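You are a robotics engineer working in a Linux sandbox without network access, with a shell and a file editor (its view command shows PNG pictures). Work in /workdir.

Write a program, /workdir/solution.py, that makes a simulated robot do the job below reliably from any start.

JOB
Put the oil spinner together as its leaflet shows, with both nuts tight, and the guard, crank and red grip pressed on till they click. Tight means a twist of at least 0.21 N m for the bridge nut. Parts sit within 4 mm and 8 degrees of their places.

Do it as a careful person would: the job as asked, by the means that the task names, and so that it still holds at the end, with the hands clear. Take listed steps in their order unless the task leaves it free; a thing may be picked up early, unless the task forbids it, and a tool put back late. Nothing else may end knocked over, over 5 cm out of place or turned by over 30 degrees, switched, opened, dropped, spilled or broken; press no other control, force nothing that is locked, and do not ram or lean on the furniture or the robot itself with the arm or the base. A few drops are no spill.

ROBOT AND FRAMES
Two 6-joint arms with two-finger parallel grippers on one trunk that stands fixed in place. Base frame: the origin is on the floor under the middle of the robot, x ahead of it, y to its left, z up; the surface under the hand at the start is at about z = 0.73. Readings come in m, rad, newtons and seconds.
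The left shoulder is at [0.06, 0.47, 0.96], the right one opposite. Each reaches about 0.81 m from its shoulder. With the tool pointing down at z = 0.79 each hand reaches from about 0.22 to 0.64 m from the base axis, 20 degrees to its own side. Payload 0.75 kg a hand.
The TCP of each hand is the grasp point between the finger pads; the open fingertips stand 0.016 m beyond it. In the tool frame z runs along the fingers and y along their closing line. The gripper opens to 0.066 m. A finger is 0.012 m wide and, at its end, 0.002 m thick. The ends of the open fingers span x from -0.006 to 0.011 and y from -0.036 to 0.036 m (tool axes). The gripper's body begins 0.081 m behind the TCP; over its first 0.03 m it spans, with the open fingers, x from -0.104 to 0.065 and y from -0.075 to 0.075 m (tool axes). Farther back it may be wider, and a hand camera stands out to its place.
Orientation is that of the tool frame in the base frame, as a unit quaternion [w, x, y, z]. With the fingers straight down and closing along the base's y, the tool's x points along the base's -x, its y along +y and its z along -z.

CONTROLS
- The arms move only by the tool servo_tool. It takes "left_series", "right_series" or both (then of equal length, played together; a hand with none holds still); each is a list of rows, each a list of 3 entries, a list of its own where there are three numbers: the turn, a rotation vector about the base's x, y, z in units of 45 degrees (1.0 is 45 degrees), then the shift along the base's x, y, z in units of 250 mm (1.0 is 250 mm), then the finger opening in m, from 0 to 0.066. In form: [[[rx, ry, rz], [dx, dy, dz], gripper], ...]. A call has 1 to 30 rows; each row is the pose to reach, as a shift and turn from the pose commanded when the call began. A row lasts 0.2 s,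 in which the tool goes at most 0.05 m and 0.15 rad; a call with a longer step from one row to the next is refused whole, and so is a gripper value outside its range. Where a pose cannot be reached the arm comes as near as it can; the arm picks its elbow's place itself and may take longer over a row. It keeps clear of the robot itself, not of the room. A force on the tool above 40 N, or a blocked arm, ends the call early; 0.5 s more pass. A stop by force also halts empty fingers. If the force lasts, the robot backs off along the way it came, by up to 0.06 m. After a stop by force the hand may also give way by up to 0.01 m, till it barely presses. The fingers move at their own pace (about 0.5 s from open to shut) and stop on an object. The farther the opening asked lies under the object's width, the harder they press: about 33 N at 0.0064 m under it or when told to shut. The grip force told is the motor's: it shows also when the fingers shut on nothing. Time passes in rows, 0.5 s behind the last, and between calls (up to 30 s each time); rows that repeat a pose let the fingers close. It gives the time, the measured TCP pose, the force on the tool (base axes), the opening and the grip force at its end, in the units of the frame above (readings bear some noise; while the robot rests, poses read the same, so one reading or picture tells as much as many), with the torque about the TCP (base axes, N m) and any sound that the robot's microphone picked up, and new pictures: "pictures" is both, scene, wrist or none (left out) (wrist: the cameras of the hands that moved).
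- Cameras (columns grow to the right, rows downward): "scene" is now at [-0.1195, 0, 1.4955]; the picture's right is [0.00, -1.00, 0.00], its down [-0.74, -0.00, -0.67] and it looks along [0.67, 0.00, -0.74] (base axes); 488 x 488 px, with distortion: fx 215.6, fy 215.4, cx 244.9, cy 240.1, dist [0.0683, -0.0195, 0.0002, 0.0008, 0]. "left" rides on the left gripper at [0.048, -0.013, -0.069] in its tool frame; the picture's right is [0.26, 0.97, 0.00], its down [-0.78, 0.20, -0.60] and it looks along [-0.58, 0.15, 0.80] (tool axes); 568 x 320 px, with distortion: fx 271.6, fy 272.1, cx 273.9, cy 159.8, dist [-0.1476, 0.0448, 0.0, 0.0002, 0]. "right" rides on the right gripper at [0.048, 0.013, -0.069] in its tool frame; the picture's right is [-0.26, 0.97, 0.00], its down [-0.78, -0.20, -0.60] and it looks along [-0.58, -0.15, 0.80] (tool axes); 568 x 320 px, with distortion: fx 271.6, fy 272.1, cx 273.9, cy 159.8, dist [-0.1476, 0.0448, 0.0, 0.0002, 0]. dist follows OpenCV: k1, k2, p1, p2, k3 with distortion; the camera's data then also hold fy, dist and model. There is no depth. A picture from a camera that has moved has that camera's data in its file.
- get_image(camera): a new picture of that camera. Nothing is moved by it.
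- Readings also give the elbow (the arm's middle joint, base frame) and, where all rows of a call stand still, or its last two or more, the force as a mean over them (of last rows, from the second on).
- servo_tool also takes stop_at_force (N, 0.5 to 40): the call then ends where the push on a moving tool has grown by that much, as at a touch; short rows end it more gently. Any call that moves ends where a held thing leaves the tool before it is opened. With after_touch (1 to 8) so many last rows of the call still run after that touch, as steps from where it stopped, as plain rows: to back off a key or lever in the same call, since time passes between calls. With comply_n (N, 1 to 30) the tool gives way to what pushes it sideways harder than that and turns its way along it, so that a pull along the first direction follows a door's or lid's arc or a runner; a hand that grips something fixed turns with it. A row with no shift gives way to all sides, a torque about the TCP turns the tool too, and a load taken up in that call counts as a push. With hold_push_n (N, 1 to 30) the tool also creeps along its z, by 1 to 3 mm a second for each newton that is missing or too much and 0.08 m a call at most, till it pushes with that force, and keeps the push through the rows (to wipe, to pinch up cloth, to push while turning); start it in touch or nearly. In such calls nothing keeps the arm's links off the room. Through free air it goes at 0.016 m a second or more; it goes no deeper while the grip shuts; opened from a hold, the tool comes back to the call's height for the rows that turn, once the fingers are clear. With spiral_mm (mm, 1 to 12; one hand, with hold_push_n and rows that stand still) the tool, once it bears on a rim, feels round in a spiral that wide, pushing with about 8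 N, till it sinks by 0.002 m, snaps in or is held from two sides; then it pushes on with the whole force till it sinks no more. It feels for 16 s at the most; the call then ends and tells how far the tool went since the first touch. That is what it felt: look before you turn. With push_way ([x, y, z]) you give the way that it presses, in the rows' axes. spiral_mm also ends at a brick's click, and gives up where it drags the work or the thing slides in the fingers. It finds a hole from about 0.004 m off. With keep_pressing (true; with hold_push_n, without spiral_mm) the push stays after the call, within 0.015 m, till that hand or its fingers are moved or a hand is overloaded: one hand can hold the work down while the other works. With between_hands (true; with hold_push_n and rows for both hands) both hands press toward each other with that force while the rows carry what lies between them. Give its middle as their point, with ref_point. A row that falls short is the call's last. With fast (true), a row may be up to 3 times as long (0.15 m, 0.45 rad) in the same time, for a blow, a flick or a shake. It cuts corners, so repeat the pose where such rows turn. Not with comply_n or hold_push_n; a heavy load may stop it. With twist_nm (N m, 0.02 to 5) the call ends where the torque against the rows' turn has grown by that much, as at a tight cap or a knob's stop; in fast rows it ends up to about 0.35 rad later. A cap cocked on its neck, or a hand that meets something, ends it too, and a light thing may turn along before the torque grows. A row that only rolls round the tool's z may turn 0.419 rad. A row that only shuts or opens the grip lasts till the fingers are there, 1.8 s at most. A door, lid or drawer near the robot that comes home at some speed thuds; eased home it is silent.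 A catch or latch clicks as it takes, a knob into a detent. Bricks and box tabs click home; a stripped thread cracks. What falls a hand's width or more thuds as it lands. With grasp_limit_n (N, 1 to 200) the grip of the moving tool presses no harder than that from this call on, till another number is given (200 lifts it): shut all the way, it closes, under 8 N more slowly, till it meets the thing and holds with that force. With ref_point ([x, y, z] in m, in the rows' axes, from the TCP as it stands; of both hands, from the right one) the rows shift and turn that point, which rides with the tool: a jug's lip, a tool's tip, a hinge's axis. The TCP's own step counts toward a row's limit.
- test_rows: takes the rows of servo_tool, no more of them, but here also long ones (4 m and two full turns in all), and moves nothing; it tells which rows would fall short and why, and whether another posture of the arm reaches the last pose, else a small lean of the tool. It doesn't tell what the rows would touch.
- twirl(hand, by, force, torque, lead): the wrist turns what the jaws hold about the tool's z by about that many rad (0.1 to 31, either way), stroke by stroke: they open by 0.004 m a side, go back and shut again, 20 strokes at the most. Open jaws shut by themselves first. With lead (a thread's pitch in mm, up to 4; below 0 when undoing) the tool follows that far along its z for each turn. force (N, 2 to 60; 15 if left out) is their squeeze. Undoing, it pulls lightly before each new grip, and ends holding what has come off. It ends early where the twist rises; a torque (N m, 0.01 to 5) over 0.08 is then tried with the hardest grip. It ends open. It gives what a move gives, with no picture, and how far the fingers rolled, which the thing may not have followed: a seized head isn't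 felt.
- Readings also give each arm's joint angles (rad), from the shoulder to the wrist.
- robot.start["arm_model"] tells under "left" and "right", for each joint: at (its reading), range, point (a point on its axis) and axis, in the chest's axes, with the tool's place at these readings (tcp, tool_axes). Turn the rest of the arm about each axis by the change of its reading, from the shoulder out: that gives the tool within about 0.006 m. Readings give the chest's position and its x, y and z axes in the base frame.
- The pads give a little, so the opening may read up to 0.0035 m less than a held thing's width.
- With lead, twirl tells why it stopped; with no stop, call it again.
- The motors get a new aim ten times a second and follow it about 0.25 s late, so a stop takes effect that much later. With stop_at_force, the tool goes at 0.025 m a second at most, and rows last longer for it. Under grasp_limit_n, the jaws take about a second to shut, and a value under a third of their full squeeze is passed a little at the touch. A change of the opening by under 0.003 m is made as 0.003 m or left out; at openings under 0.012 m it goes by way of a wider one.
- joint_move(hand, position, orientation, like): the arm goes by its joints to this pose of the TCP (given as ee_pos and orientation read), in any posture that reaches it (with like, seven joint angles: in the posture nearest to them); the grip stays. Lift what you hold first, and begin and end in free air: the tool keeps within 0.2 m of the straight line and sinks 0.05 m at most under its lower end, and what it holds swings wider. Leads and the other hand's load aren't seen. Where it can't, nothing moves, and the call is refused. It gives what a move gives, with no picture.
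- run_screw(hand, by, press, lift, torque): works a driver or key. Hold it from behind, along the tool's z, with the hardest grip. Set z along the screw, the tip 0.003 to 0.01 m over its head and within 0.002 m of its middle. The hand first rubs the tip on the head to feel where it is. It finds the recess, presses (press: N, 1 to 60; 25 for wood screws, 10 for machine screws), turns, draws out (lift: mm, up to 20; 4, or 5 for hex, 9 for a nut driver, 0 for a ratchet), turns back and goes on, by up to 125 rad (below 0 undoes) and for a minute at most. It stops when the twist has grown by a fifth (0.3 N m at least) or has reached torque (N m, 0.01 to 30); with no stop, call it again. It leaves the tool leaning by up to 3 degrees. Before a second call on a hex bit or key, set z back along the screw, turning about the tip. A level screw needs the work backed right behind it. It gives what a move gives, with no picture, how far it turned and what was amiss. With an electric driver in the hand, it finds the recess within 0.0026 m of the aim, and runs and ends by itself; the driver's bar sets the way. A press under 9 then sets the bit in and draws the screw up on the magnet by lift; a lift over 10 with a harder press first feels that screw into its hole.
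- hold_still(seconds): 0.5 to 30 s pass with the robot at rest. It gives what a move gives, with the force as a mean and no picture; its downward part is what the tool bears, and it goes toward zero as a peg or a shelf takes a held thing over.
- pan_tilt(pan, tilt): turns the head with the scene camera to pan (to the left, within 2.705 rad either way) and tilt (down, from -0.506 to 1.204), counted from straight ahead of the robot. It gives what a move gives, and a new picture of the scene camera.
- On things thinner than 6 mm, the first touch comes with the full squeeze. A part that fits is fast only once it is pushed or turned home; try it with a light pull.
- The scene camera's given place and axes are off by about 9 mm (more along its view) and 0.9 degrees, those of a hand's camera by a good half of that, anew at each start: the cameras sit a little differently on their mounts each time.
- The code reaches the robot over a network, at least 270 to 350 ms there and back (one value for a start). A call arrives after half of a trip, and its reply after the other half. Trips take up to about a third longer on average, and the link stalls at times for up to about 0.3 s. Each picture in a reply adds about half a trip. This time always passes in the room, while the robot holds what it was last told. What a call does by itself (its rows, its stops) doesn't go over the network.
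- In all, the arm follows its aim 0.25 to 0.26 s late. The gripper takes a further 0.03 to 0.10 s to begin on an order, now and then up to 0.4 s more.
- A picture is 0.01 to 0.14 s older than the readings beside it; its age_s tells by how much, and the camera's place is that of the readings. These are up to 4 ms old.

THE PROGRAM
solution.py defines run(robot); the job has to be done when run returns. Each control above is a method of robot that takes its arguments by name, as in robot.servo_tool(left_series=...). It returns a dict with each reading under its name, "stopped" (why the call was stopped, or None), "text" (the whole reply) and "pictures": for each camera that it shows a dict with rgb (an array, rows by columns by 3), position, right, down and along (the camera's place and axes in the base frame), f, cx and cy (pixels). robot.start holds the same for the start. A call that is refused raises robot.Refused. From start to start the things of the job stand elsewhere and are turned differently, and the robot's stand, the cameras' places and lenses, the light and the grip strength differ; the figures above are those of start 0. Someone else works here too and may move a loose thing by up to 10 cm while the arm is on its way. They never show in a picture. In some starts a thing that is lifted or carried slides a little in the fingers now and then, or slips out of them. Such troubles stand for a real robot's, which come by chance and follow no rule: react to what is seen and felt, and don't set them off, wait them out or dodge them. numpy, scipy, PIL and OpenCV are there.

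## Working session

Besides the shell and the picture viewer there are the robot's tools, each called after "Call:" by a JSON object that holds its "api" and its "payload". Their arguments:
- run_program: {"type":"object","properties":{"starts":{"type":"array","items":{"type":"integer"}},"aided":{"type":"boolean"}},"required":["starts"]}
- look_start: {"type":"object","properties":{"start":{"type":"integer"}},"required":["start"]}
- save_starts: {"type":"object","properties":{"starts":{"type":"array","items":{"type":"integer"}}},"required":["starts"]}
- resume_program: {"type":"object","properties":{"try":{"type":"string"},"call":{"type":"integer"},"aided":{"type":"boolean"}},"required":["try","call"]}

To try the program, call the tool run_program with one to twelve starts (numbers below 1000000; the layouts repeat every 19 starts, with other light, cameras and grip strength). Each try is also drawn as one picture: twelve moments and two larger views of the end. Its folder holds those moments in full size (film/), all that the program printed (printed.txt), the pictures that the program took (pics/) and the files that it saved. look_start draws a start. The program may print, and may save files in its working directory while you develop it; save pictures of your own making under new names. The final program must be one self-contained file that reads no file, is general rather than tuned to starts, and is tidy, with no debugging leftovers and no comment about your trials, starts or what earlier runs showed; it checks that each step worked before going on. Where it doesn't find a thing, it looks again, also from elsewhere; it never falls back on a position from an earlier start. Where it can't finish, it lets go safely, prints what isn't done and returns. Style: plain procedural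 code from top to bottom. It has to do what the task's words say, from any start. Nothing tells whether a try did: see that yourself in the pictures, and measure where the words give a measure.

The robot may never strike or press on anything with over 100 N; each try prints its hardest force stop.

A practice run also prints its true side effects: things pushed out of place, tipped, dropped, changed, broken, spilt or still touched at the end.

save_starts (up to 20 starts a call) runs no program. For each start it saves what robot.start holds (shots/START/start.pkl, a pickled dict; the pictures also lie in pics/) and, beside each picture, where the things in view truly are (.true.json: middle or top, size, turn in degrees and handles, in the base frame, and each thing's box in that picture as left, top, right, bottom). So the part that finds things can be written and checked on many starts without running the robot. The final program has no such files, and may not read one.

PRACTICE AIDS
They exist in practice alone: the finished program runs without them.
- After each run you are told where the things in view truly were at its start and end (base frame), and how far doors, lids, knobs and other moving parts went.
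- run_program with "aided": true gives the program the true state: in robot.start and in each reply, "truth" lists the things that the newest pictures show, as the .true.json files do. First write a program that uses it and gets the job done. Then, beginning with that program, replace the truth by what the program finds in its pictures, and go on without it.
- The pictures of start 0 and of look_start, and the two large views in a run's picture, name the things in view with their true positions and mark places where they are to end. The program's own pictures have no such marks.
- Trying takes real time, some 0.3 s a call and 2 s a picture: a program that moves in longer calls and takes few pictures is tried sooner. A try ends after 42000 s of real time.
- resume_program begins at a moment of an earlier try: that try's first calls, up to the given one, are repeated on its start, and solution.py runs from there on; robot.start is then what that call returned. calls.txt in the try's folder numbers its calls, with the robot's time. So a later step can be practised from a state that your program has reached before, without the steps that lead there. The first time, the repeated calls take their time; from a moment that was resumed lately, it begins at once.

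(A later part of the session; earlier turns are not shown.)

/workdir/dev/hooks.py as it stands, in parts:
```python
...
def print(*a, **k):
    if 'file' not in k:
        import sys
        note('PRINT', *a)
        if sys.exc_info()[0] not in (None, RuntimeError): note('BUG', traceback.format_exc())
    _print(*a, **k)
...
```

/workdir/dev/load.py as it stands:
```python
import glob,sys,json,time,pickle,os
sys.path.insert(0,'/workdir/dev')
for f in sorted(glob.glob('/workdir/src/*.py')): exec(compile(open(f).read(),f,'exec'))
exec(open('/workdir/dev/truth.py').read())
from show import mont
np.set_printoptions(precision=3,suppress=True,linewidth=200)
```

```bash
cd /workdir && cat src/a_math.py src/d_vision.py && cat dev/hooks.py dev/mk.sh dev/l.sh dev/j_full.py
```

```text
"""Puts the oil spinner together with two soft arms, guided by the hand cameras.

Every part has a small solid model. The models' outlines are fitted to the pictures,
which gives the places of the parts, of the base and of the hands themselves.
"""
import cv2
import numpy as np
from scipy.ndimage import maximum_filter
from scipy.spatial import cKDTree
from scipy.spatial.transform import Rotation

MM = 0.001
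DEG = np.pi / 180
UP = np.array([0.0, 0.0, 1.0])
HANDS = ('left', 'right')
OTHER = {'left': 'right', 'right': 'left'}


# ---------------------------------------------------------------- frames

def unit(v):
    return v / np.maximum(np.linalg.norm(v, axis=-1, keepdims=True), 1e-12)


def rot(vector):
    return cv2.Rodrigues(np.array(vector, float))[0]


def rotvec(matrix):
    return Rotation.from_matrix(matrix[:3, :3]).as_rotvec()


def frame(place=(0, 0, 0), turn=(0, 0, 0)):
    """A 4 x 4 pose from a place and a rotation (vector or matrix)."""
    pose = np.eye(4)
    pose[:3, :3] = turn if np.ndim(turn) == 2 else rot(turn)
    pose[:3, 3] = place
    return pose


def about_x(angle):
    return frame(turn=(angle, 0, 0))


def about_y(angle):
    return frame(turn=(0, angle, 0))


def about_z(angle):
    return frame(turn=(0, 0, angle))


def inverse(pose):
    return frame(-pose[:3, :3].T @ pose[:3, 3], pose[:3, :3].T)


def carry(pose, points):
    return np.asarray(points) @ pose[:3, :3].T + pose[:3, 3]


def nudged(pose, shift=(0, 0, 0), turn=(0, 0, 0), pivot=None):
    """The pose turned about a pivot (its own origin if none) and shifted, in the outer frame's axes."""
    pivot = pose[:3, 3] if pivot is None else pivot
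    matrix = rot(turn)
    return frame(pivot + matrix @ (pose[:3, 3] - pivot) + shift, matrix @ pose[:3, :3])


def raised(pose, height):
    return frame(pose[:3, 3] + UP * height, pose[:3, :3])


def turn_onto(a, b):
    """The shortest rotation vector that takes direction a to direction b."""
    axis = np.cross(a, b)
    return unit(axis + [1e-12, 0, 0]) * np.arctan2(np.linalg.norm(axis), np.dot(a, b))


def bearing_of(v):
    return np.arctan2(v[1], v[0])


def wrapped(angle):
    return (angle + np.pi) % (2 * np.pi) - np.pi


def expect(condition, complaint):
    if not condition:
        raise RuntimeError(complaint)


# ---------------------------------------------------------------- fitting models to pictures

def project(view, points):
    """Pixels of points given in the camera's frame."""
    k1, k2, p1, p2, k3 = view['dist']
    depth = np.maximum(points[..., 2], 1e-4)
    x, y = np.clip(points[..., 0] / depth, -1.8, 1.8), np.clip(points[..., 1] / depth, -1.8, 1.8)
    r2 = x * x + y * y
    gain = 1 + r2 * (k1 + r2 * (k2 + r2 * k3))
    return np.stack([x * gain + 2 * p1 * x * y + p2 * (r2 + 2 * x * x),
                     y * gain + p1 * (r2 + 2 * y * y) + 2 * p2 * x * y], -1) * view['focal'] + view['centre']


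def in_sight(view, points):
    """Which points (in the camera's frame) fall into the picture and beside the hand's own fingers."""
    pixel = project(view, points)
    height, width = view['open'].shape
    inside = (points[..., 2] > 0.02) & (pixel > 4).all(-1) & (pixel < (width - 5, height - 5)).all(-1)
    inside[inside] = view['open'][pixel[inside][:, 1].astype(int), pixel[inside][:, 0].astype(int)]
    return inside


def ramp(value, low, high):
    return np.clip((value - low) / (high - low), 0, 1)


def colour_maps(image):
    """How well each pixel suits each of COLOURS, in percent."""
    hue, sat, val = cv2.split(cv2.cvtColor(cv2.GaussianBlur(image, (0, 0), 0.8) + 2, cv2.COLOR_RGB2HSV))
    hue = np.where(hue > 300, hue - 360, hue)
    maps = {'grey': ramp(sat, 0.6, 0.4),
            'green': ramp(hue, 100, 125) * ramp(hue, 195, 175) * ramp(sat, 0.2, 0.35),
            'orange': ramp(hue, 8, 15) * ramp(hue, 38, 32) * ramp(sat, 0.5, 0.65),
            'yellow': ramp(hue, 28, 35) * ramp(hue, 70, 58) * ramp(sat, 0.55, 0.72),
            'red': ramp(hue, -20, -10) * ramp(hue, 16, 10) * ramp(sat, 0.5, 0.65),
            'black': ramp(val, 90, 50) * ramp(sat, 0.7, 0.5),
            'white': ramp(sat, 0.35, 0.22) * ramp(val, 50, 100)}
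    return np.stack([100 * maps[name] for name in COLOURS]).astype(np.uint8)


def new_view(picture):
    image = picture['rgb']
    return {'image': image, 'colours': colour_maps(np.float32(image)), 'maps': {}, 'open': np.ones(image.shape[:2], bool),
            'focal': np.array([picture['f'], picture.get('fy', picture['f'])]),
            'centre': np.array([picture['cx'], picture['cy']]), 'dist': picture.get('dist', np.zeros(5))}


def search_maps(view, spread):
    """Edge strength in eight directions, then the colour maps, in percent and smeared over about 'spread' pixels."""
    maps = view['maps']
    if 'edges' not in maps:
        soft = cv2.GaussianBlur(np.log(np.float32(view['image']) + 20), (0, 0), 0.7)
        gx, gy = cv2.Sobel(soft, -1, 1, 0) / 8, cv2.Sobel(soft, -1, 0, 1) / 8
        xx, xy, yy = (gx * gx).sum(2), (gx * gy).sum(2), (gy * gy).sum(2)
        slope = [np.sqrt(np.abs(xx * np.cos(a) ** 2 + xy * np.sin(2 * a) + yy * np.sin(a) ** 2)).astype(np.float32)
                 for a in np.arange(8) * np.pi / 8]
        across = [np.maximum(slope[i] - 1.5 * slope[i - 4] - 0.005, 0) for i in range(8)]
        maps['edges'] = [np.uint8(100 * g / (g + 0.04) + 0.5) for g in across]
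    if spread not in maps:
        disc = cv2.getStructuringElement(cv2.MORPH_ELLIPSE, (2 * int(spread * 0.7) + 1,) * 2)
        layers = [cv2.GaussianBlur(np.float32(layer), (0, 0), spread * 0.6)
                  for layer in [cv2.dilate(edges, disc) for edges in maps['edges']] + list(view['colours'])]
        layers[:8] = [edges - 0.7 * cv2.blur(edges, (int(6 * spread) + 9,) * 2) for edges in layers[:8]]
        maps[spread] = np.rint(layers).astype(np.int8)
    return maps[spread]


def visible_edges(items, poses, gap_px):
    """For each item (view, model, weight) the edge points that its picture should show."""
    outlines = []
    for (view, model, weight), pose in zip(items, poses):
        eye = inverse(pose)[:3, 3]
        rows = outline(model if weight else [], eye, gap_px * max(np.linalg.norm(eye), 0.07) / view['focal'][0])
        outlines.append(rows[in_sight(view, carry(pose, rows[:, :3]))])
    owner = np.concatenate([np.full(len(rows), k) for k, rows in enumerate(outlines)])
    lifted = np.concatenate([carry(pose, rows[:, :3] + rows[:, 6:9] * 0.3 * MM) for rows, pose in zip(outlines, poses)])
    seen = np.ones(len(owner), bool)
    for (view, model, _), pose in zip(items, poses):
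        test, back = seen & np.array([item[0] is view for item in items])[owner], inverse(pose)
        seen[test] = ~hidden_by(model, carry(back, lifted[test]), back[:3, 3])
    found = []
    for k, ((view, _, weight), pose) in enumerate(zip(items, poses)):
        rows = outlines[k][seen[owner == k]]
        points = carry(pose, rows[:, :3])
        pixel = project(view, points)
        tangent = project(view, points + rows[:, 3:6] @ pose[:3, :3].T * 1e-4) - pixel
        outward = project(view, points + rows[:, 9:12] @ pose[:3, :3].T * 1e-4) - pixel
        normal = unit(tangent)[:, ::-1] * (1, -1)
        normal *= np.where(np.sum(normal * outward, 1) < 0, -1, 1)[:, None]
        length = np.linalg.norm(tangent, axis=1) * points[:, 2] / (1e-4 * view['focal'][0])
        moves = [axis + 0 * points for axis in np.eye(3)] + [np.cross(axis, points - pose[:3, 3]) for axis in np.eye(3)]
        found.append({'pixel': pixel, 'normal': normal, 'colour': rows[:, 13].astype(int), 'solid': rows[:, 14],
                      'weight': weight * rows[:, 12] * np.minimum(length, 1),
                      'slope': (project(view, points + np.array(moves) * 1e-5) - pixel).transpose(1, 2, 0) / 1e-5})
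    return found


def suitability(view, edges, moves, spread):
    """How well an outline suits the picture's edges and colours after each of some small moves (6 x n)."""
    maps = search_maps(view, spread)
    height, width = maps.shape[1:]
    u, v = [edges['pixel'][:, k, None].astype(np.float32) + 0.5
            + edges['slope'][:, k].astype(np.float32) @ moves.astype(np.float32) for k in (0, 1)]
    direction = np.round(np.arctan2(*edges['normal'].T[::-1]) / (np.pi / 8)).astype(int) % 8
    total = 0
    for layer, side, gain in ((direction, 0, 1.0), (8 + edges['colour'], -1, 0.5), (8 + edges['colour'], 1, -0.3)):
        step = (edges['normal'] * side * (1.5 + 0.5 * spread)).astype(np.float32)
        index = (np.clip(u + step[:, :1], 0, width - 1).astype(np.int32)
                 + width * (np.clip(v + step[:, 1:], 0, height - 1).astype(np.int32) + height * layer[:, None]))
        total = total + gain * edges['weight'].astype(np.float32) @ maps.take(index).astype(np.float32)
    return total / 100


def coarse_fit(items, poses_of, twists, spreads):
    """Random search, ever narrower, for the x at which edges and colours suit the pictures best."""
    random = np.random.default_rng(0)
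    x = np.zeros(twists.shape[2])
    scatter = np.eye(len(x)) * 1.2
    for spread in spreads:
        found, origin = visible_edges(items, poses_of(x), 6), x
        amount = sum(edges['weight'].sum() for edges in found) + 1e-9
        for _ in range(2):
            tries = x + random.standard_normal((700, len(x))) @ scatter.T
            tries[0] = x
            score = sum(suitability(item[0], edges, twist @ (tries - origin).T, spread) / amount
                        for item, edges, twist in zip(items, found, twists) if len(edges['pixel']))
            best = tries[np.argsort(0.002 * (tries ** 2).sum(1) - score)[:30]]
            x = best[:6].mean(0)
            scatter = np.linalg.cholesky(0.8 * (best - x).T @ (best - x) / 30 + 0.2 * scatter @ scatter.T)
    return x


def nearest_edges(view, edges, reach):
    """Along each edge point's normal: the offset to the likeliest edge in the picture, and its clearness."""
    half = int(2.5 * reach) + 3
    steps = np.arange(-half, half + 0.1, 0.5)
    line = edges['pixel'][:, None] + edges['normal'][:, None] * steps[:, None]
    tangent, image = (edges['normal'][:, ::-1] * (1, -1))[:, None], np.float32(view['image'])
    strip = sum(cv2.remap(image, (line + tangent * k).astype(np.float32), None, cv2.INTER_CUBIC,
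                          borderMode=cv2.BORDER_REPLICATE) for k in (-1.2, 0, 1.2)) / 3
    change = strip[:, 3:] - strip[:, :-3]
    slope = np.sqrt((change ** 2).sum(2) + 3 * ((change - change.mean(2, keepdims=True)) ** 2).sum(2))
    left, mid, right = slope[:, :-2], slope[:, 1:-1], slope[:, 2:]
    offset = steps[2:-3] + 0.25 + np.clip(0.25 * (right - left) / np.maximum(2 * mid - left - right, 1e-6), -0.3, 0.3)
    floor = 5 + 0.08 * strip[:, 2:-3].mean(2)
    clear = mid ** 2 / (mid ** 2 + floor ** 2) * ((mid >= left) & (mid > right))
    pick = np.argmax(clear * mid ** 0.5 * np.exp(-0.5 * (offset / reach) ** 2), 1)[:, None]
    return np.take_along_axis(offset, pick, 1)[:, 0], np.take_along_axis(clear, pick, 1)[:, 0]


def fit(items, poses_of, size):
    """Finds the x (in units of its expected scatter) for which the items' outlines lie on the pictures' edges.

    poses_of(x) gives each item's pose in its camera's frame. Returns x, its covariance and, for each item,
    how much outline is in view, how much of that lies on an edge and how much has its colour.
    """
    before = np.array(poses_of(np.zeros(size)))
    change = (np.array([poses_of(step) for step in np.eye(size) * 1e-3]) - before) / 1e-3
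    spin = change[..., :3, :3] @ before[:, :3, :3].transpose(0, 2, 1)
    twists = np.concatenate([change[..., :3, 3], spin[..., [2, 0, 1], [1, 2, 0]]], 2).transpose(1, 2, 0)
    fitted = [item[2] > 0 for item in items]
    effects = twists[fitted] * [[1], [1], [1], [0.05], [0.05], [0.05]]
    strengths, ways = np.linalg.svd(np.concatenate(effects), full_matrices=False)[1:]
    ways = ways[:max(1, np.sum(strengths > 1 * MM))].T
    widest = np.max(np.linalg.norm(effects, 2, (1, 2)) / np.linalg.norm(before[fitted, :3, 3], axis=1))
    spreads = (16, 10, 6, 3, 1.5)[int(widest < 3.5 * DEG) + int(widest < 0.8 * DEG):]
    x = ways @ coarse_fit(items, lambda few: poses_of(ways @ few), twists @ ways, spreads)
    for reach in (2.5, 2.0, 1.5, 1.2, 1.2, 1.2):
        normal_matrix, pull, marks = np.eye(size), -x, np.zeros((len(items), 3))
        for (view, _, _), edges, twist, mark in zip(items, visible_edges(items, poses_of(x), 3), twists, marks):
            if len(edges['pixel']) < 2:
                continue
            offset, clear = nearest_edges(view, edges, reach)
            weight = edges['weight'] * clear / (1 + (offset / (0.7 * reach)) ** 2) ** 2
            rows = np.c_[np.einsum('ij,ijk->ik', edges['normal'], edges['slope']), offset,
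                         edges['normal'], np.ones(len(offset))]
            for solid in np.unique(edges['solid']):
                # Each solid may look a little shifted or swollen; the last three columns take that up.
                sums = rows.T @ (rows * (weight * (edges['solid'] == solid))[:, None])
                sums /= 1 + sums[9, 9] / 80
                sums = sums[:7, :7] - sums[:7, 7:] @ np.linalg.solve(sums[7:, 7:] + np.diag([16, 16, 4]), sums[7:, :7])
                normal_matrix = normal_matrix + twist.T @ sums[:6, :6] @ twist
                pull = pull + twist.T @ sums[:6, 6]
            u, v = np.round(edges['pixel'] - 2 * edges['normal']).astype(int).T
            mark[:] = edges['weight'] @ np.c_[rows[:, 9], clear * np.exp(-0.3 * offset ** 2),
                                              view['colours'][edges['colour'], v, u] / 100]
        x = x + np.linalg.solve(normal_matrix, pull)
    return x, np.linalg.inv(normal_matrix), marks


# ================================================================ dev hooks
import pickle, time, os, traceback, copy
np.set_printoptions(precision=1, suppress=True, linewidth=220)
_streams = [open('dev0.pkl', 'wb')]
class Stream(list):
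    def __init__(s, kind): s.kind = kind
    def append(s, record):
        if _streams[-1].tell() > 30e6: _streams.append(open(f'dev{len(_streams)}.pkl', 'wb'))
        pickle.dump((s.kind, record), _streams[-1]); _streams[-1].flush()
        if s: s[-1] = None
        list.append(s, record)
DEV = {**{k: Stream(k) for k in ('calls', 'views', 'obs', 'marks')}, 'truth': {}, 'n': 0, 't0': time.time(), 'tag': '', 'log': open('log.txt', 'w')}

def note(*a):
    print(f"[{DEV['n']}]", *a, file=DEV['log'], flush=True)

class Spy:
    def __init__(s, robot): s.r = robot; s.start = robot.start; s.Refused = robot.Refused
    def __getattr__(s, k):
        def call(**kw):
            r = getattr(s.r, k)(**kw); DEV['n'] += 1
            if r.get('truth'):
                DEV['things'] = r['truth']['things'] if isinstance(r['truth'], dict) else r['truth']
                for t in DEV['things']:
                    if t['name'] in TRUE_NAMES and t['name'] != 'bridge nut':
                        n = TRUE_NAMES[t['name']]; old = DEV['truth'].get(n); DEV['truth'][n] = t
                        if old and THINGS.get(n, {}).get('on') not in HANDS and np.linalg.norm(np.subtract(old['centre'], t['centre'])) > 0.0035: note('MOVED', n, old['centre'], t['centre'], 'tilt', t['tilt'])
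            odd = {a: b for a, b in r.items() if not a.startswith(('left_', 'right_')) and 'allow a turn' not in a and a not in ('text', 't', 'pictures', 'truth', 'taken', 'chest position', 'chest axes', 'head pan, tilt', 'stops so far') and b}
            if odd: note('ODD', str(odd)[:170]); trace('ODD', str(odd)[:100])
            DEV['calls'].append(dict(n=DEV['n'], k=k, tag=[f.name for f in traceback.extract_stack()[-7:-1]], r={a: b for a, b in r.items() if a not in ('pictures', 'text')}, aim={h: ARMS[h].get('aim') for h in ARMS}))
            return r
        return call

def pack(view):
    if 'id' not in view:
        view['id'] = len(DEV['views'])
        DEV['views'].append({**{k: view[k] for k in ('focal', 'centre', 'dist', 'hand', 'arms', 'pose', 'id') if k in view}, 'n': DEV['n'], 'things': DEV.get('things'),
                             'png': cv2.imencode('.png', view['image'].astype(np.uint8))[1]})
    return view['id']

def snapshot():
    return dict(copy.deepcopy(dict(arms=ARMS, things=THINGS, cov=COVARIANCE)), room={k: copy.copy(v) for k, v in ROOM.items() if k not in ('robot', 'survey')})

def versus(name):
    if name not in THINGS: return ''
    m = middle_of(name); t = DEV['truth'].get(name)
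    if name in NUTS: t = min([t for t in DEV.get('things', []) if t['name'] == 'bridge nut'], key=lambda t: np.linalg.norm(t['centre'] - m), default=None)
    p = pose_of(name); s = f"{name}@{THINGS[name]['on']} {m * 1000} tilt {np.arccos(np.clip(p[2, 2], -1, 1)) / DEG:.1f}"
    if KIT[name]['turns']: s += f" yaw {bearing_of(p[:3, 0]) / DEG:.1f}"
    if t: s += f" | err {(m - t['centre']) * 1000} T{t['tilt']} Y{wrapped((t['yaw'] + 90) * DEG) / DEG:.0f}"
    return s

def hook(f):
    g = globals()[f.__name__[2:]]
    globals()[f.__name__[2:]] = lambda *a, **k: f(g, *a, **k)

@hook
def h_hand_view(g, hand):
    v = g(hand); pack(v); return v
@hook
def h_scene_view(g):
    v = g(); pack(v); return v
@hook
def h_weigh(g, *a, **k):
    r = g(*a, **k); DEV.setdefault('trial', r); return r
@hook
def h_adopt(g, trial):
    DEV['jumped'] = trial is not DEV['trial']; DEV['trial'] = trial; g(trial)
@hook
def h_observe(g, views, names, *a, **k):
    DEV.pop('trial', None); DEV['jumped'] = False; before = snapshot(); t = time.time(); ok = g(views, names, *a, **k); tr = DEV['trial']
    DEV['obs'].append(dict(f='observe', views=[pack(v) for v in views], names=list(names), a=a, k=k, before=before, after=snapshot(), change=tr['change'], ok=ok))
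    note(f"obs{len(DEV['obs']) - 1}", ''.join(v['hand'][0] for v in views), 'ok' if ok else 'FAIL', f"{names[0]}:{tr['edges']:.2f}" + ' JUMP' * DEV['jumped'], f"x2={tr['surprise']:.0f} {time.time() - t:.1f}s", versus(names[0]))
    return ok
@hook
def h_recognise(g, name, views, guess):
    before = snapshot(); t = time.time(); s = g(name, views, guess)
    DEV['obs'].append(dict(f='recognise', views=[pack(v) for v in views], names=[name], guess=guess, before=before, after=snapshot(), ok=True))
    note(f"obs{len(DEV['obs']) - 1} recognise {s:.2f} {time.time() - t:.1f}s", versus(name)); return s
@hook
def h_spot(g, name, views, *a):
    before = snapshot(); t = time.time(); r = g(name, views, *a)
    DEV['obs'].append(dict(f='spot', a=a, views=[pack(v) for v in views], names=[name], before=before, after=before, ok=True))
    note(f"obs{len(DEV['obs']) - 1} spot {name} {time.time() - t:.1f}s", *[f'{s:.2f}{carry(p, MIDDLES[name])[:2] * 1000}' for s, p in r]); return r

_print = print
def print(*a, **k):
    if 'file' not in k:
        import sys
        note('PRINT', *a)
        if sys.exc_info()[0] not in (None, RuntimeError): note('BUG', traceback.format_exc())
    _print(*a, **k)
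class Enough(Exception): pass
def dev_run(robot, job):
    try:
        job(Spy(robot))
    except Exception:
        print(traceback.format_exc()[-300:]); note(traceback.format_exc())
    finally:
        import resource
        note(f"real {time.time() - DEV['t0']:.0f}s from {time.strftime('%X', time.gmtime(DEV['t0']))} cpu {time.process_time():.0f}s mem {resource.getrusage(0).ru_maxrss // 1000}")

def short(v): return '[' + ' '.join(f'{x:.1f}' for x in v) + ']'
def trace(*a): print(f"[{DEV['n']}]", *a, file=DEV.setdefault('trace', open('trace.txt', 'a')), flush=True)
@hook
def h_steer(g, hand, pose, *a, **k):
    before = tool_pose(hand); g(hand, pose, *a, **k); arm = ARMS[hand]
    n = holding(hand); pt = THINGS[n]['pose'][:3, 3] if n else PAD
    m, t = miss(hand, pose, pt)
    trace(hand[0], traceback.extract_stack()[-3].name, 'want', short((carry(pose, pt) - carry(before, pt)) * 1000), 'miss', short(m * 1000), f'{t / DEG:.1f}d z={(carry(tool_pose(hand), pt)[2] - BOARD) * 1000:.1f}', 'F', short(arm['force']), f'push {a[0]} ' + tru(n or ROOM['part'] or 'grip') if a and a[0] else '')
def traced(fname):
    g = globals()[fname]
    def f(hand, *a, **k):
        before = tool_pose(hand); r = g(hand, *a, **k); arm = ARMS[hand]
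        trace(hand[0], fname.upper(), 'moved', short(miss(hand, before, PAD)[0] * 1000), f"open {arm['opening'] * 1000:.1f}", 'F', short(arm['force']), 'T', np.round(arm['torque'] * 100), 'lag', np.round((arm['aim'] - arm['joints'] - sag(hand, arm['joints'])) * 1000).astype(int))
        return r
    globals()[fname] = f
for fname in ('ease', 'set_grip'): traced(fname)
@hook
def h_plan_move(g, name, *a):
    t = time.time(); r = g(name, *a)
    if r:
        txt = ''
        for st in r[:2]:
            tool = st['tool']
            txt += f" | strain {strain(st['postures']).max():.1f} az {bearing_of(tool[:3, 2] - tool[:3, 0]) / DEG:.0f} slant {np.arccos(min(1, -tool[2, 2])) / DEG:.0f} at {short(st['pose'][:3, 3] * 1000)}"
        note('PLAN', name, r[0]['hand'], 'seat' if r[1]['seat'] else 'spot', txt, f'{time.time() - t:.1f}s')
    return r
def logged(fname):
    g = globals()[fname]
    def f(*a, **k):
        DEV.setdefault('marks', []).append(dict(n=DEV['n'], f=fname, args=copy.deepcopy([{x: y for x, y in v.items() if x != 'cloud'} if isinstance(v, dict) else v for v in (a[:1] if fname == 'inspect' else a)]), state=snapshot()))
        who = a[0]['name'] if a and isinstance(a[0], dict) else a[0] if a else ''
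        note(f"mark{len(DEV['marks']) - 1} >>", fname, who); trace('>>', fname, who)
        r = g(*a, **k)
        if np.ndim(r) == 0 and r is not None and r is not True and r is not np.True_: note('<<', fname, r if not isinstance(r, float) else f'{r * 1000:.1f}')
        return r
    globals()[fname] = f
for fname in ('install', 'take', 'put_down', 'bring_over', 'slide_on', 'let_go', 'put_on', 'press_home', 'screw_down', 'press_guard', 'press_top', 'inspect', 'recover'):
    if fname in globals(): logged(fname)

@hook
def h_swing_to(g, stand, swing, last, push=0, **k):
    hand = stand['hand']; r = g(stand, swing, last, push, **k); arm = ARMS[hand]; t = [x for x in DEV.get('things', []) if x['name'] == 'bridge nut']
    t = min(t, key=lambda x: np.linalg.norm(x['centre'] - tool_pose(hand)[:3, 3])) if t else {}
    trace(f"{'TWIST' if push else 'IDLE'} {r:.2f} k{last}/{len(swing)} h{height_of(stand['name']):.1f} miss {short(miss(hand, pose_of(stand['name']), PAD * 0)[0] * 1000 + tool_pose(hand)[:3, :3] @ PAD * 1000)} open {arm['opening'] * 1000:.1f} T {np.round(arm['torque'] * 100)} roll {arm['torque'] @ tool_pose(hand)[:3, 2] * 100:.0f} nut {t.get('centre')} {t.get('yaw')} " + tru('base'))
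    return r
def resume_state(robot, blob):
    import base64, zlib
    m = pickle.loads(zlib.decompress(base64.b64decode(blob))); s = m['state']
    ARMS.update(s['arms']); THINGS.update(s['things']); COVARIANCE[:] = s['cov']; ROOM.update(s['room']); ROOM['robot'] = robot
    ROOM.setdefault('fast', set()); [(a.setdefault('at work', None), a.setdefault('width', np.inf)) for a in ARMS.values()]
    for a in ARMS.values(): a['aim'] = a['aim'] - a.pop('bias', 0)
    old = {h: ARMS[h]['joints'] for h in HANDS}; take_readings(robot.start); DEV['n'] = m['n']
    for name in PARTS: GRASPS[name] = list_grasps(name)
    note('resumed; joints differ by', [np.round((ARMS[h]['joints'] - old[h]) * 1000) for h in HANDS])
    return m['args']

def tru(*names):
    return ' '.join(f"{n}{[int(round(v * 1000)) for v in DEV['truth'][n]['centre']]}T{DEV['truth'][n]['tilt']}" for n in names if n in DEV['truth'])
def end_mark():
    DEV.setdefault('marks', []).append(dict(n=DEV['n'], f='end', args=[], state=snapshot())); note(f"mark{len(DEV['marks']) - 1} end")
#!/bin/bash
# mk.sh JOB [RUN MARK]: builds the dev solution; with RUN MARK embeds that state as BLOB for resume_program
cd /workdir && cat src/*.py dev/truth.py dev/hooks.py dev/$1.py > solution.py
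if [ -n "$2" ]; then python - $2 $3 <<'P' >> solution.py
import sys,glob,pickle,base64,zlib
a,_,b=sys.argv[1].partition('_'); d=glob.glob(f'/workdir/runs/{int(a):03d}_start{b or "*"}')[0]
sys.path.insert(0,'/workdir/dev'); from rd import read_run
m=read_run(sys.argv[1])['marks'][int(sys.argv[2])]
for x in m['args']:
    if isinstance(x,dict) and 'joints' in x: x['joints']=None; x['cost']=None
print('BLOB =',repr(base64.b64encode(zlib.compress(pickle.dumps(m)))))
print(d,'call',m['n'],m['f'],file=sys.stderr)
P
fi
python -m py_compile solution.py && rm -rf __pycache__
#!/bin/bash
# l.sh RUN from to : shortest log
/workdir/dev/lg.sh "$@" | grep -v "mark.*\(put_on\|bring\|take\)" | sed -E 's/ x2=[0-9]+//; s/( (cup|pan|bush|basket|guard|lid|bridge|base|right nut|left nut|bearing|crank):[0-9.]+)( (cup|pan|bush|basket|guard|lid|bridge|base|right nut|left nut|bearing|crank):[0-9.]+)+/\1/; s/strain/s/g' | cut -c1-150

_run = run
def run(robot):
    dev_run(robot, _run)
```

```bash
cd /workdir && cat dev/rp.py | head -80; ls; ls -d */*32* 2>/dev/null | head
```

```text
# replay helpers for dev.pkl
exec(open('/workdir/dev/load.py').read())
np.set_printoptions(precision=1,suppress=True,linewidth=200)
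def load_run(run):
    global D, VC
    from rd import read_run
    D=read_run(run); VC={}
    return D
def restore(s):
    import copy
    ARMS.clear(); ARMS.update(copy.deepcopy(s['arms'])); THINGS.clear(); THINGS.update(copy.deepcopy(s['things']))
    COVARIANCE[:]=s['cov']; ROOM.update(s['room'])
def get_view(i):
    if i not in VC:
        v=D['views'][i]; im=cv2.imdecode(v['png'],1)
        w=new_view(dict(rgb=im,f=v['focal'][0],fy=v['focal'][1],cx=v['centre'][0],cy=v['centre'][1],dist=v['dist']))
        w.update({k:v[k] for k in ('hand','arms','pose','id','things','n') if k in v})
        if 'hand' in w: mask_fingers(w)
        VC[i]=w
    return VC[i]
def draw(view,names=None,s=1.5,label='',crop=None,gam=0.75,lines=True):
    im=(255*(view['image'][...,::-1]/255.)**gam).astype(np.uint8)
    im=cv2.resize(im,None,fx=s,fy=s,interpolation=cv2.INTER_CUBIC if s>=1 else cv2.INTER_AREA)
    eye=inverse(camera_pose(view))
    tools={h:tool_pose(h,view['arms'][h]) for h in HANDS} if 'arms' in view else None
    ns=list(THINGS); items=[(view,KIT[n]['model'],1) for n in ns]; poses=[eye@pose_of(n,tools) for n in ns]
    if tools:
        o=OTHER[view['hand']]; ns.append(o); items.append((view,fingers(view['arms'][o]['opening'])+HAND_BODY,1)); poses.append(eye@tools[o])
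    if lines:
      for n,e in zip(ns,visible_edges(items,poses,3)):
        for p in e['pixel']:
            u,v=np.round((p+0.5)*s-0.5).astype(int); k=1 if s<2.5 else 2
            im[v:v+k,u:u+k]=(255,0,255) if names and n in names else (255,255,0)
    if crop:
        c=project(view,carry(eye@pose_of(names[0],tools),MIDDLES[names[0]]))*s
        im=cv2.getRectSubPix(im,(crop,crop),tuple(np.round(c)+0.5*(crop%2==0)))
    if 'hand' in view: im=np.ascontiguousarray(im[::-1,::-1])
    cv2.putText(im,label,(3,12),0,0.45,(0,255,255),1)
    return im
if __name__=='__main__':
    # rp.py RUN cols scale crop obs...   (obs: N after, bN before, rN raw, vN view id with the last state)
    load_run(sys.argv[1]); cols=int(sys.argv[2]); s=float(sys.argv[3]); crop=int(sys.argv[4]); ims=[]
    for a in sys.argv[5:]:
        if a[0]=='v':
            i=int(a[1:]); os_=[o for o in D['obs'] if max(o['views'])>=i] or D['obs'][-1:]
            restore(os_[0]['after']); ims.append(draw(get_view(i),os_[0]['names'],s,a,0,lines=False)); continue
        o=D['obs'][int(a.lstrip('br'))]; restore(o['before' if a[0]=='b' else 'after'])
        for i in o['views']: ims.append(draw(get_view(i),o['names'],s,f"{a} v{i} {o['names'][0]}",crop,lines=a[0]!='r'))
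    mont(ims,cols)
dev
pics
runs
shots
solution.py
src
start0
tmp
runs/032_start101
runs/032_start108
runs/032_start110
runs/032_start113
runs/032_start97
runs/032_start98
runs/032_start99
tmp/e32.py
tmp/src_032
```

```bash
cd /workdir && grep -n "bearing" runs/032_start113/log.txt | sed -n 1,70p | cut -c1-190
```

```text
38:[69] obs37 spot bearing 0.5s 0.72[592. 446.] 0.51[ 432. -330.] 0.45[ 512. -470.] 0.36[456. 438.]
39:[73] obs38 recognise 0.77 7.5s bearing@table [600.5 445.3 740.4] tilt 180.0 | err [1.5 0.3 0.4] T180 Y116
40:[73] obs39 l ok bearing:0.71 x2=0 0.1s bearing@table [601.5 445.  740.4] tilt 180.0 | err [ 2.5 -0.   0.4] T180 Y116
41:[73] obs40 l ok bearing:0.70 x2=1 0.1s bearing@table [601.3 445.2 740.5] tilt 179.9 | err [2.3 0.2 0.5] T180 Y116
324:[1131] mark78 >> install bearing
325:[1131] PLAN bearing left spot  | strain 0.2 az 120 slant 40 at [601.6 444.9 750.9] | strain 0.3 az -90 slant 40 at [399.9 10.5 756.4] 16.5s
326:[1131] mark79 >> take bearing
327:[1136] obs223 l ok bearing:0.70 x2=0 0.2s bearing@table [601.1 444.8 740.5] tilt 180.0 | err [ 2.1 -0.2  0.5] T180 Y116
328:[1140] obs224 l ok bearing:0.73 x2=0 0.2s bearing@table [601.3 444.9 740.5] tilt 180.0 | err [ 2.3 -0.1  0.5] T180 Y116
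329:[1144] obs225 l ok bearing:0.74 x2=2 0.1s bearing@table [601.2 445.1 740.5] tilt 180.0 | err [2.2 0.1 0.5] T180 Y116
330:[1150] obs226 l ok bearing:0.79 x2=3 0.2s bearing@left [601.6 446.  769.2] tilt 175.5 | err [ 2.6 -0.   0.2] T180 Y116
331:[1150] mark80 >> put_down bearing
332:[1153] obs227 l ok bearing:0.82 x2=0 0.3s bearing@left [399.2   0.1 776. ] tilt 100.0 | err [1.2 1.1 0. ] T96 Y-94
333:[1157] mark81 >> let_go bearing
334:[1159] MOVED bearing [0.398, 0.0, 0.754] [0.394, 0.008, 0.751] tilt 63
335:[1160] MOVED bearing [0.394, 0.008, 0.751] [0.399, 0.008, 0.751] tilt 63
336:[1162] obs228 l FAIL bearing:0.49 x2=18 0.1s bearing@table [399.8   0.5 753.6] tilt 100.1 | err [ 0.8 -7.5  2.6] T63 Y-91
337:[1162] PRINT bearing: the bearing did not stay where it was put; looking again
338:[1162] mark82 >> recover bearing
340:[1173] obs230 spot bearing 0.1s 0.64[400.  14.] 0.17[424.   6.]
341:[1177] obs231 recognise 0.75 2.4s bearing@table [400.6   9.3 750.5] tilt 63.9 | err [ 1.6  1.3 -0.5] T63 Y-91
342:[1177] obs232 l ok bearing:0.73 x2=0 0.0s bearing@table [400.5   8.9 750.4] tilt 61.9 | err [ 1.5  0.9 -0.6] T63 Y-91
343:[1177] obs233 l ok bearing:0.76 x2=1 0.0s bearing@table [400.7   9.1 750.3] tilt 62.8 | err [ 1.7  1.1 -0.7] T63 Y-91
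344:[1177] PLAN bearing right seat  | strain 0.1 az 90 slant 13 at [400.7 18.4 745.6] | strain 0.7 az 80 slant 50 at [581.9 -29.8 888.9] 0.5s
345:[1177] mark83 >> take bearing
346:[1183] obs234 r ok bearing:0.86 x2=0 0.1s bearing@table [400.1   9.3 750.5] tilt 62.6 | err [ 1.1  1.3 -0.5] T63 Y-91
347:[1186] obs235 r ok bearing:0.87 x2=1 0.1s bearing@table [400.    9.  750.4] tilt 62.5 | err [ 1.   1.  -0.6] T63 Y-91
348:[1191] obs236 r ok bearing:0.87 x2=3 0.1s bearing@table [400.    9.  750.9] tilt 62.4 | err [ 1.   1.  -0.1] T63 Y-91
349:[1197] obs237 r ok bearing:0.79 JUMP x2=3 0.2s bearing@right [400.5  10.7 772.7] tilt 50.3 | err [ 1.5  2.7 -5.3] T63 Y-90
350:[1197] mark84 >> put_on bearing
351:[1197] mark85 >> bring_over bearing
352:[1202] obs238 lr ok bearing:0.67 x2=4 1.9s bearing@right [580.8 -31.  954.9] tilt 0.5 | err [ 0.8  3.  -4.1] T13 Y76
353:[1203] mark86 >> slide_on bearing
354:[1206] obs239 lr ok bearing:0.63 x2=3 1.9s bearing@right [583.3 -26.9 943.6] tilt 0.6 | err [ 0.3  3.1 -4.4] T13 Y75
358:[1208] PRINT bearing: the right arm stopped short: out of reach; looking again
359:[1208] mark87 >> recover bearing
364:[1224] obs240 r ok bearing:0.83 JUMP x2=1 0.3s bearing@right [578.9 -29.4 936.3] tilt 3.2 | err [-0.1  0.6 -1.7] T2 Y68
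365:[1227] mark88 >> put_down bearing
366:[1233] obs241 r ok bearing:0.75 x2=1 0.2s bearing@right [ 373.5 -351.7  776.5] tilt 1.2 | err [ 1.5  0.3 -1.5] T2 Y-63
367:[1238] mark89 >> let_go bearing
368:[1244] obs242 r ok bearing:0.86 x2=1 0.1s bearing@table [ 370.3 -349.9  748.4] tilt 0.0 | err [0.3 0.1 0.4] T0 Y-62
370:[1257] obs244 spot bearing 0.1s 0.90[ 368. -350.] 0.18[ 392. -358.]
371:[1261] obs245 recognise 0.84 0.2s bearing@table [ 370.  -349.8  748.4] tilt 0.0 | err [-0.   0.2  0.4] T0 Y-62
372:[1261] obs246 r ok bearing:0.81 x2=0 0.0s bearing@table [ 369.8 -349.5  748.4] tilt 0.0 | err [-0.2  0.5  0.4] T0 Y-62
373:[1261] obs247 r ok bearing:0.85 x2=1 0.0s bearing@table [ 369.9 -349.7  748.4] tilt 0.0 | err [-0.1  0.3  0.4] T0 Y-62
374:[1261] PLAN bearing right seat  | strain 0.0 az 2 slant 45 at [369.8 -349.7 738.0] | strain 0.6 az 104 slant 45 at [582.5 -29.3 888.9] 0.4s
375:[1261] mark90 >> take bearing
376:[1264] obs248 r ok bearing:0.83 x2=0 0.2s bearing@table [ 370.5 -349.3  748.4] tilt 0.0 | err [0.5 0.7 0.4] T0 Y-62
377:[1268] obs249 r ok bearing:0.84 x2=0 0.2s bearing@table [ 370.4 -349.4  748.4] tilt 0.1 | err [0.4 0.6 0.4] T0 Y-62
378:[1272] obs250 r ok bearing:0.82 x2=0 0.1s bearing@table [ 370.4 -349.4  748.4] tilt 0.1 | err [0.4 0.6 0.4] T0 Y-62
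379:[1279] obs251 r ok bearing:0.81 x2=4 0.2s bearing@right [ 368.9 -350.   776.4] tilt 5.6 | err [-1.1 -0.  -1.6] T0 Y-62
380:[1279] mark91 >> put_on bearing
381:[1279] mark92 >> bring_over bearing
382:[1284] obs252 lr ok bearing:0.82 x2=5 1.9s bearing@right [582.9 -30.4 953.6] tilt 3.8 | err [ 0.9  0.6 -0.4] T5 Y168
383:[1285] mark93 >> slide_on bearing
384:[1288] obs253 lr ok bearing:0.81 x2=1 2.0s bearing@right [582.5 -27.8 939.8] tilt 0.6 | err [ 0.5  0.2 -0.2] T2 Y169
385:[1299] obs254 lr ok bearing:0.80 x2=2 2.0s bearing@right [583.4 -28.4 933.9] tilt 0.1 | err [ 0.4  0.6 -0.1] T1 Y169
386:[1303] mark94 >> let_go bearing
387:[1309] obs255 lr ok bearing:0.83 x2=2 1.8s bearing@base [583.4 -28.5 932.7] tilt 0.9 | err [ 0.4  0.5 -0.3] T1 Y169
388:[1309] mark95 >> press_top bearing
389:[1316] obs256 r ok bearing:0.86 x2=1 0.4s bearing@base [583.5 -28.5 932.6] tilt 0.8 | err [ 0.5  0.5 -0.4] T1 Y169
390:[1329] MOVED bearing [0.581, -0.03, 0.931] [0.581, -0.03, 0.925] tilt 1
391:[1333] MOVED bearing [0.582, -0.03, 0.923] [0.581, -0.03, 0.915] tilt 0
392:[1337] MOVED bearing [0.581, -0.03, 0.912] [0.581, -0.03, 0.906] tilt 1
394:[1355] mark96 >> inspect bearing
395:[1355] obs258 lr ok bearing:0.81 x2=1 0.9s bearing@base [583.2 -28.7 899.9] tilt 0.9 | err [ 1.2  1.3 -0.1] T0 Y170
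```

```bash
cd /workdir && export OMP_NUM_THREADS=1 && python dev/rp.py 32_113 3 3.2 420 b237 237 r237 238 r238 && python - <<'P'
from PIL import Image
print(Image.open('/workdir/tmp/v.png').size)
P
```

```text
(1260, 1260)
```

View /workdir/tmp/v.png

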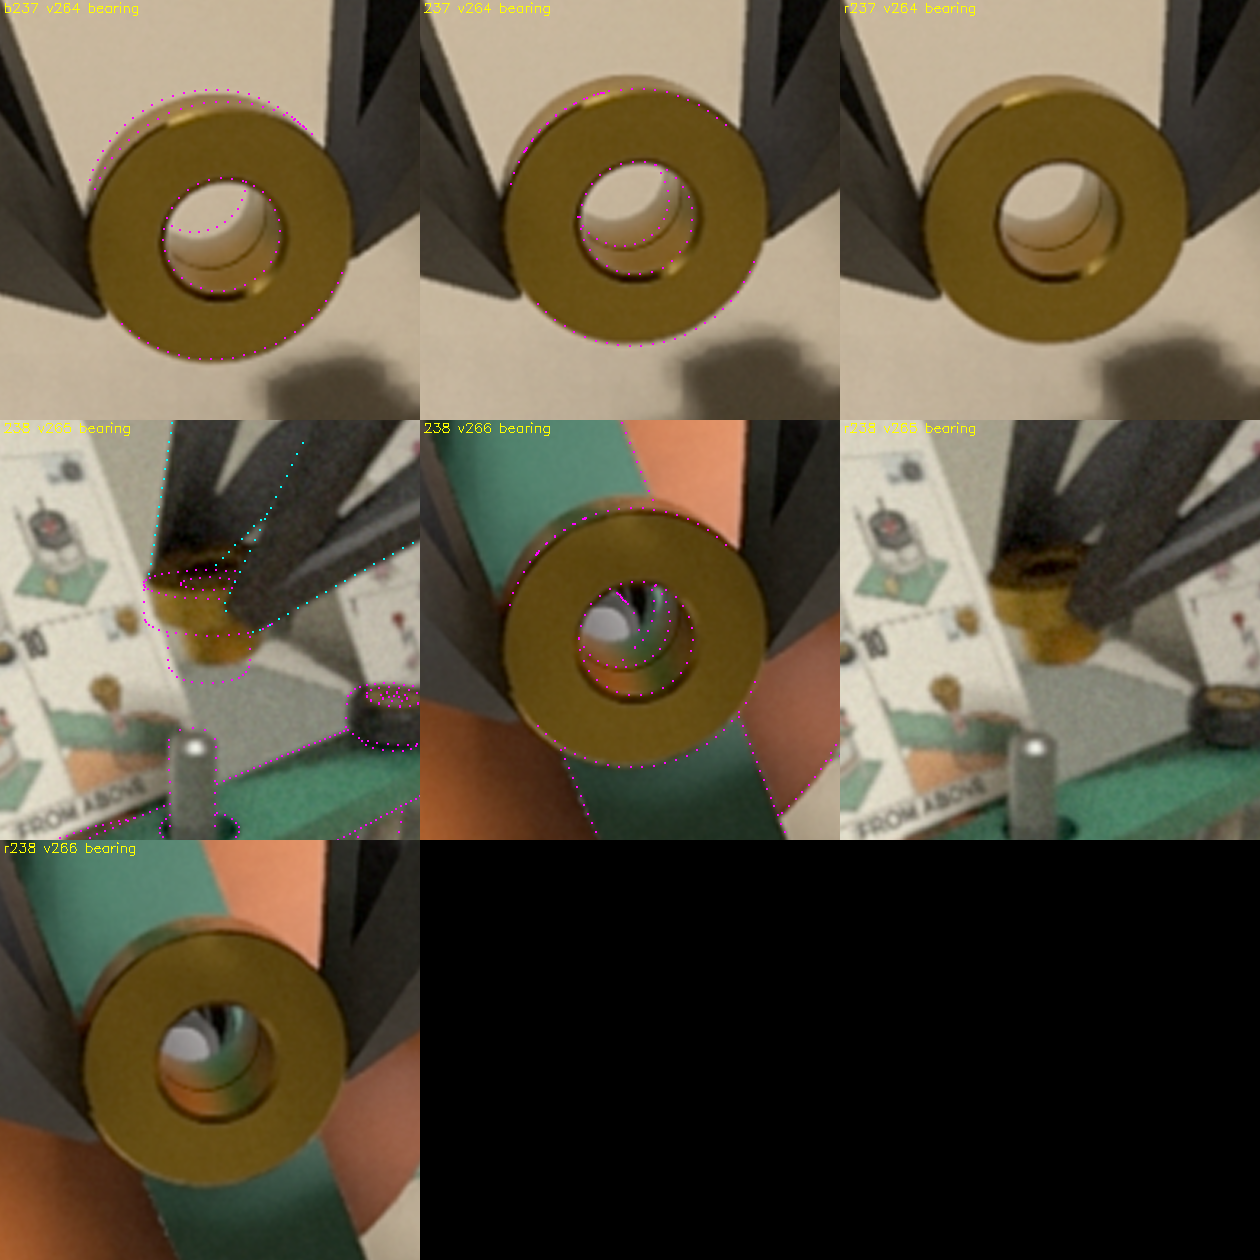

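```bash
cd /workdir && ls runs | tail -30; du -sh runs; for d in runs/03[0-2]_*; do grep -aH "JUMP" $d/log.txt 2>/dev/null | grep -a "@left\|@right" | sed 's/runs\///; s/\/log.txt//' | cut -c1-170; done; cat dev/rd.py; cat dev/truth.py | head -40
```

```text
029_start43
029_start45
029_start53
030_start57
030_start58
030_start59
030_start60
030_start63
030_start64
030_start69
030_start75
031_start76
031_start77
031_start78
031_start79
031_start80
031_start81
031_start82
031_start83
031_start84
031_start86
031_start88
031_start89
032_start101
032_start108
032_start110
032_start113
032_start97
032_start98
032_start99
2.3G	runs
030_start63:[146] obs71 r ok grip:0.83 JUMP x2=1 0.6s grip@right [ 640.7 -255.1  758.4] tilt 84.8 | err [ 4.7  2.9 -0.6] T85 Y73
030_start64:[141] obs71 l ok grip:0.75 JUMP x2=1 0.3s grip@left [371.8 241.  775.4] tilt 10.6 | err [-2.2  3.  -2.6] T1 Y26
030_start64:[227] obs87 lr ok pan:0.76 JUMP x2=5 1.6s pan@left [567.1 120.2 873.5] tilt 4.2 yaw 0.6 | err [-3.9  4.2 -0.5] T4 Y14
030_start69:[188] obs77 lr ok cup:0.69 JUMP x2=1 1.5s cup@left [489.9  21.6 765.1] tilt 2.8 | err [ 3.9  0.6 -1.9] T1 Y165
030_start69:[269] obs88 lr ok pan:0.71 JUMP x2=2 1.4s pan@left [574.1  20.5 806.1] tilt 4.0 yaw 0.1 | err [ 4.1  0.5 -0.9] T4 Y1
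030_start75:[190] obs82 r ok grip:0.85 JUMP x2=0 0.5s grip@right [ 503.3 -180.6  778.6] tilt 85.9 | err [ 0.3 -0.6 -0.4] T85 Y-38
030_start75:[220] obs88 r ok grip:0.85 JUMP x2=1 0.3s grip@right [ 479.5 -301.3  778.7] tilt 91.0 | err [-0.5 -1.3 -1.3] T85 Y-40
030_start75:[348] obs109 lr ok pan:0.78 JUMP x2=5 1.4s pan@left [570.  -30.2 856.7] tilt 1.6 yaw -1.5 | err [ 1.  -0.2 -0.3] T2 Y-1
031_start76:[109] obs64 r ok grip:0.82 JUMP x2=1 0.9s grip@right [ 514.2 -348.3  777. ] tilt 72.9 | err [-3.8 -5.3 -3. ] T83 Y120
031_start77:[398] obs115 lr ok guard:0.78 JUMP x2=4 2.7s guard@left [484.   70.8 904.5] tilt 1.4 | err [1.  1.8 0.5] T1 Y47
031_start77:[407] obs117 lr ok guard:0.81 JUMP x2=4 2.7s guard@left [483.6  70.8 880.2] tilt 0.9 | err [0.6 1.8 0.2] T1 Y47
031_start77:[1051] obs209 r ok crank:0.77 JUMP x2=14 0.3s crank@right [ 444.1 -313.1  783.5] tilt 1.2 yaw 7.3 | err [ 3.1 -0.1  0.5] T1 Y8
031_start80:[186] obs92 r ok grip:0.83 JUMP x2=0 0.3s grip@right [ 513.9 -399.   770.2] tilt 88.0 | err [-2.1  1.  -1.8] T90 Y59
031_start80:[625] obs166 lr ok lid:0.84 JUMP x2=6 2.0s lid@right [480.4 -29.2 948.3] tilt 1.1 | err [-2.6  0.8 -0.7] T1 Y-25
031_start83:[137] obs70 l ok grip:0.83 JUMP x2=1 0.3s grip@left [427.4   4.8 778.6] tilt 86.6 | err [-3.6  0.8  1.6] T85 Y87
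031_start83:[140] obs71 l ok grip:0.75 JUMP x2=2 0.3s grip@left [486.4 439.8 777.2] tilt 16.1 | err [-3.6 -1.2 -2.8] T1 Y-131
031_start83:[663] obs156 lr ok bridge:0.79 JUMP x2=12 2.1s bridge@left [580.  120.6 936.1] tilt 0.5 yaw 0.6 | err [-2.   0.6  0.1] T0 Y0
031_start83:[669] obs157 lr ok bridge:0.94 JUMP x2=4 2.4s bridge@left [579.5 122.3 924.7] tilt 0.5 yaw -0.2 | err [-2.5  1.3 -0.3] T1 Y0
031_start83:[711] obs165 lr ok right nut:0.85 JUMP x2=4 3.3s right nut@right [580.4  33.9 937.1] tilt 7.1 | err [-2.6  0.9  0.1] T6 Y-87
031_start86:[1115] obs213 l ok bearing:0.79 JUMP x2=1 0.3s bearing@left [373.  369.9 775.4] tilt 1.4 | err [-0.  -3.1 -2.6] T0 Y137
031_start88:[1284] obs233 lr ok crank:0.80 JUMP x2=5 2.6s crank@right [609.4  18.3 957.8] tilt 0.7 yaw 2.1 | err [ 2.4 -0.7 -0.2] T0 Y3
032_start101:[109] obs64 r ok grip:0.81 JUMP x2=1 0.2s grip@right [ 648.5 -256.1  769.6] tilt 86.5 | err [ 3.5  1.9 -1.4] T85 Y75
032_start101:[143] obs70 l ok grip:0.79 JUMP x2=1 0.3s grip@left [374.1   5.1 776.1] tilt 77.2 | err [ 5.1  2.1 -1.9] T85 Y-1
032_start101:[1147] obs218 r ok crank:0.80 JUMP x2=1 0.2s crank@right [ 456.9 -316.4  781.2] tilt 1.2 yaw -84.6 | err [-1.1  1.6  1.2] T0 Y-73
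032_start108:[372] obs111 l ok bush:0.82 JUMP x2=0 0.2s bush@left [578.7 415.  773.2] tilt 1.1 | err [-4.3  4.  -0.8] T0 Y-19
032_start108:[1234] obs226 l ok bearing:0.81 JUMP x2=1 0.2s bearing@left [399.5 165.  776.3] tilt 93.4 | err [-1.5  3.   0.3] T95 Y26
032_start110:[1010] obs199 l ok bearing:0.81 JUMP x2=1 0.2s bearing@left [349.9 -83.  774.3] tilt 96.2 | err [-0.1 -1.   0.3] T97 Y99
032_start110:[1141] obs220 r ok crank:0.76 JUMP x2=23 0.2s crank@right [ 480.4 -396.8  783.4] tilt 1.1 yaw -169.7 | err [-1.6 -2.8  0.4] T1 Y-168
032_start110:[1198] obs232 r ok grip:0.74 JUMP x2=1 0.2s grip@right [ 583.2 -394.7  781. ] tilt 6.2 | err [-0.8 -4.7 -2. ] T0 Y106
032_start113:[110] obs64 r ok grip:0.75 JUMP x2=1 0.2s grip@right [ 655.4 -409.5  771.6] tilt 73.1 | err [ 1.4  0.5 -3.4] T85 Y-126
032_start113:[202] obs81 lr ok pan:0.72 JUMP x2=4 1.3s pan@left [572.5 -32.9 877. ] tilt 10.2 yaw 1.4 | err [ 0.5 -0.9 -0. ] T10 Y-6
032_start113:[215] obs83 lr ok pan:0.75 JUMP x2=7 1.0s pan@left [564.4 -21.2 866.7] tilt 5.1 yaw -0.1 | err [ 0.4  1.8 -0.3] T5 Y-1
032_start113:[236] obs85 l ok pan:0.68 JUMP x2=7 0.3s pan@left [446.1 287.9 781.1] tilt 30.2 yaw -58.8 | err [2.1 0.9 0.1] T30 Y-68
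032_start113:[1197] obs237 r ok bearing:0.79 JUMP x2=3 0.2s bearing@right [400.5  10.7 772.7] tilt 50.3 | err [ 1.5  2.7 -5.3] T63 Y-90
032_start113:[1224] obs240 r ok bearing:0.83 JUMP x2=1 0.3s bearing@right [578.9 -29.4 936.3] tilt 3.2 | err [-0.1  0.6 -1.7] T2 Y68
032_start113:[1371] obs262 r ok crank:0.83 JUMP x2=2 0.2s crank@right [ 542.6 -381.8  783.6] tilt 1.8 yaw -4.9 | err [-0.4 -4.8  0.6] T2 Y7
032_start97:[1337] obs246 lr ok crank:0.74 JUMP x2=5 1.9s crank@right [602.6  20.4 956.8] tilt 0.8 yaw 1.1 | err [-3.4 -2.6 -0.2] T0 Y6
032_start98:[1035] obs211 r ok crank:0.84 JUMP x2=1 0.2s crank@right [ 386.9 -262.8  782.5] tilt 0.5 yaw -127.8 | err [-1.1  3.2 -0.5] T1 Y-114
032_start98:[1080] obs223 r ok grip:0.83 JUMP x2=0 0.2s grip@right [ 475.4 -217.7  782.9] tilt 2.8 | err [ 3.4 -0.7 -1.1] T0 Y30
import pickle,glob
def run_dir(run):
    a,_,b=str(run).partition('_'); return glob.glob(f'/workdir/runs/{int(a):03d}_start{b or "*"}')[0]
def read_run(run):
    D={k:[] for k in ('calls','views','obs','marks')}
    for p in sorted(glob.glob(run_dir(run)+'/dev*.pkl')):
        with open(p,'rb') as f:
            while True:
                try: r=pickle.load(f)
                except Exception: break
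                D[r[0]].append(r[1])
    return D

TRUE_NAMES={'drip cup':'cup','oil pan':'pan','thrust bush':'bush','spin basket':'basket','spinner lid':'lid','bridge bar':'bridge','top bearing':'bearing','splash guard':'guard','bridge nut':'nut','crank':'crank','crank grip':'grip','spinner base':'base'}
def true_things(things):
    out={}; nuts=sorted([t for t in things if t['name']=='bridge nut'],key=lambda t:t['centre'][1])
    for t in things:
        n=TRUE_NAMES.get(t['name'])
        if n is None: continue
        if n=='nut': n=NUTS[nuts.index(t)]
        out[n]=t
    return out
def true_pose(n,t):
    yaw=(t['yaw']+90)*DEG
    R=about_z(yaw)
    if t['tilt']>50: R=about_z(yaw+180*DEG)@about_y(t['tilt']*DEG)
    return frame(np.array(t['centre'])-carry(R,MIDDLES[n]))@R
def layout_truth(s):
    import json
    return true_things(json.load(open(f'/workdir/shots/{s%19}/pics/000_scene.true.json'))['things'])
```

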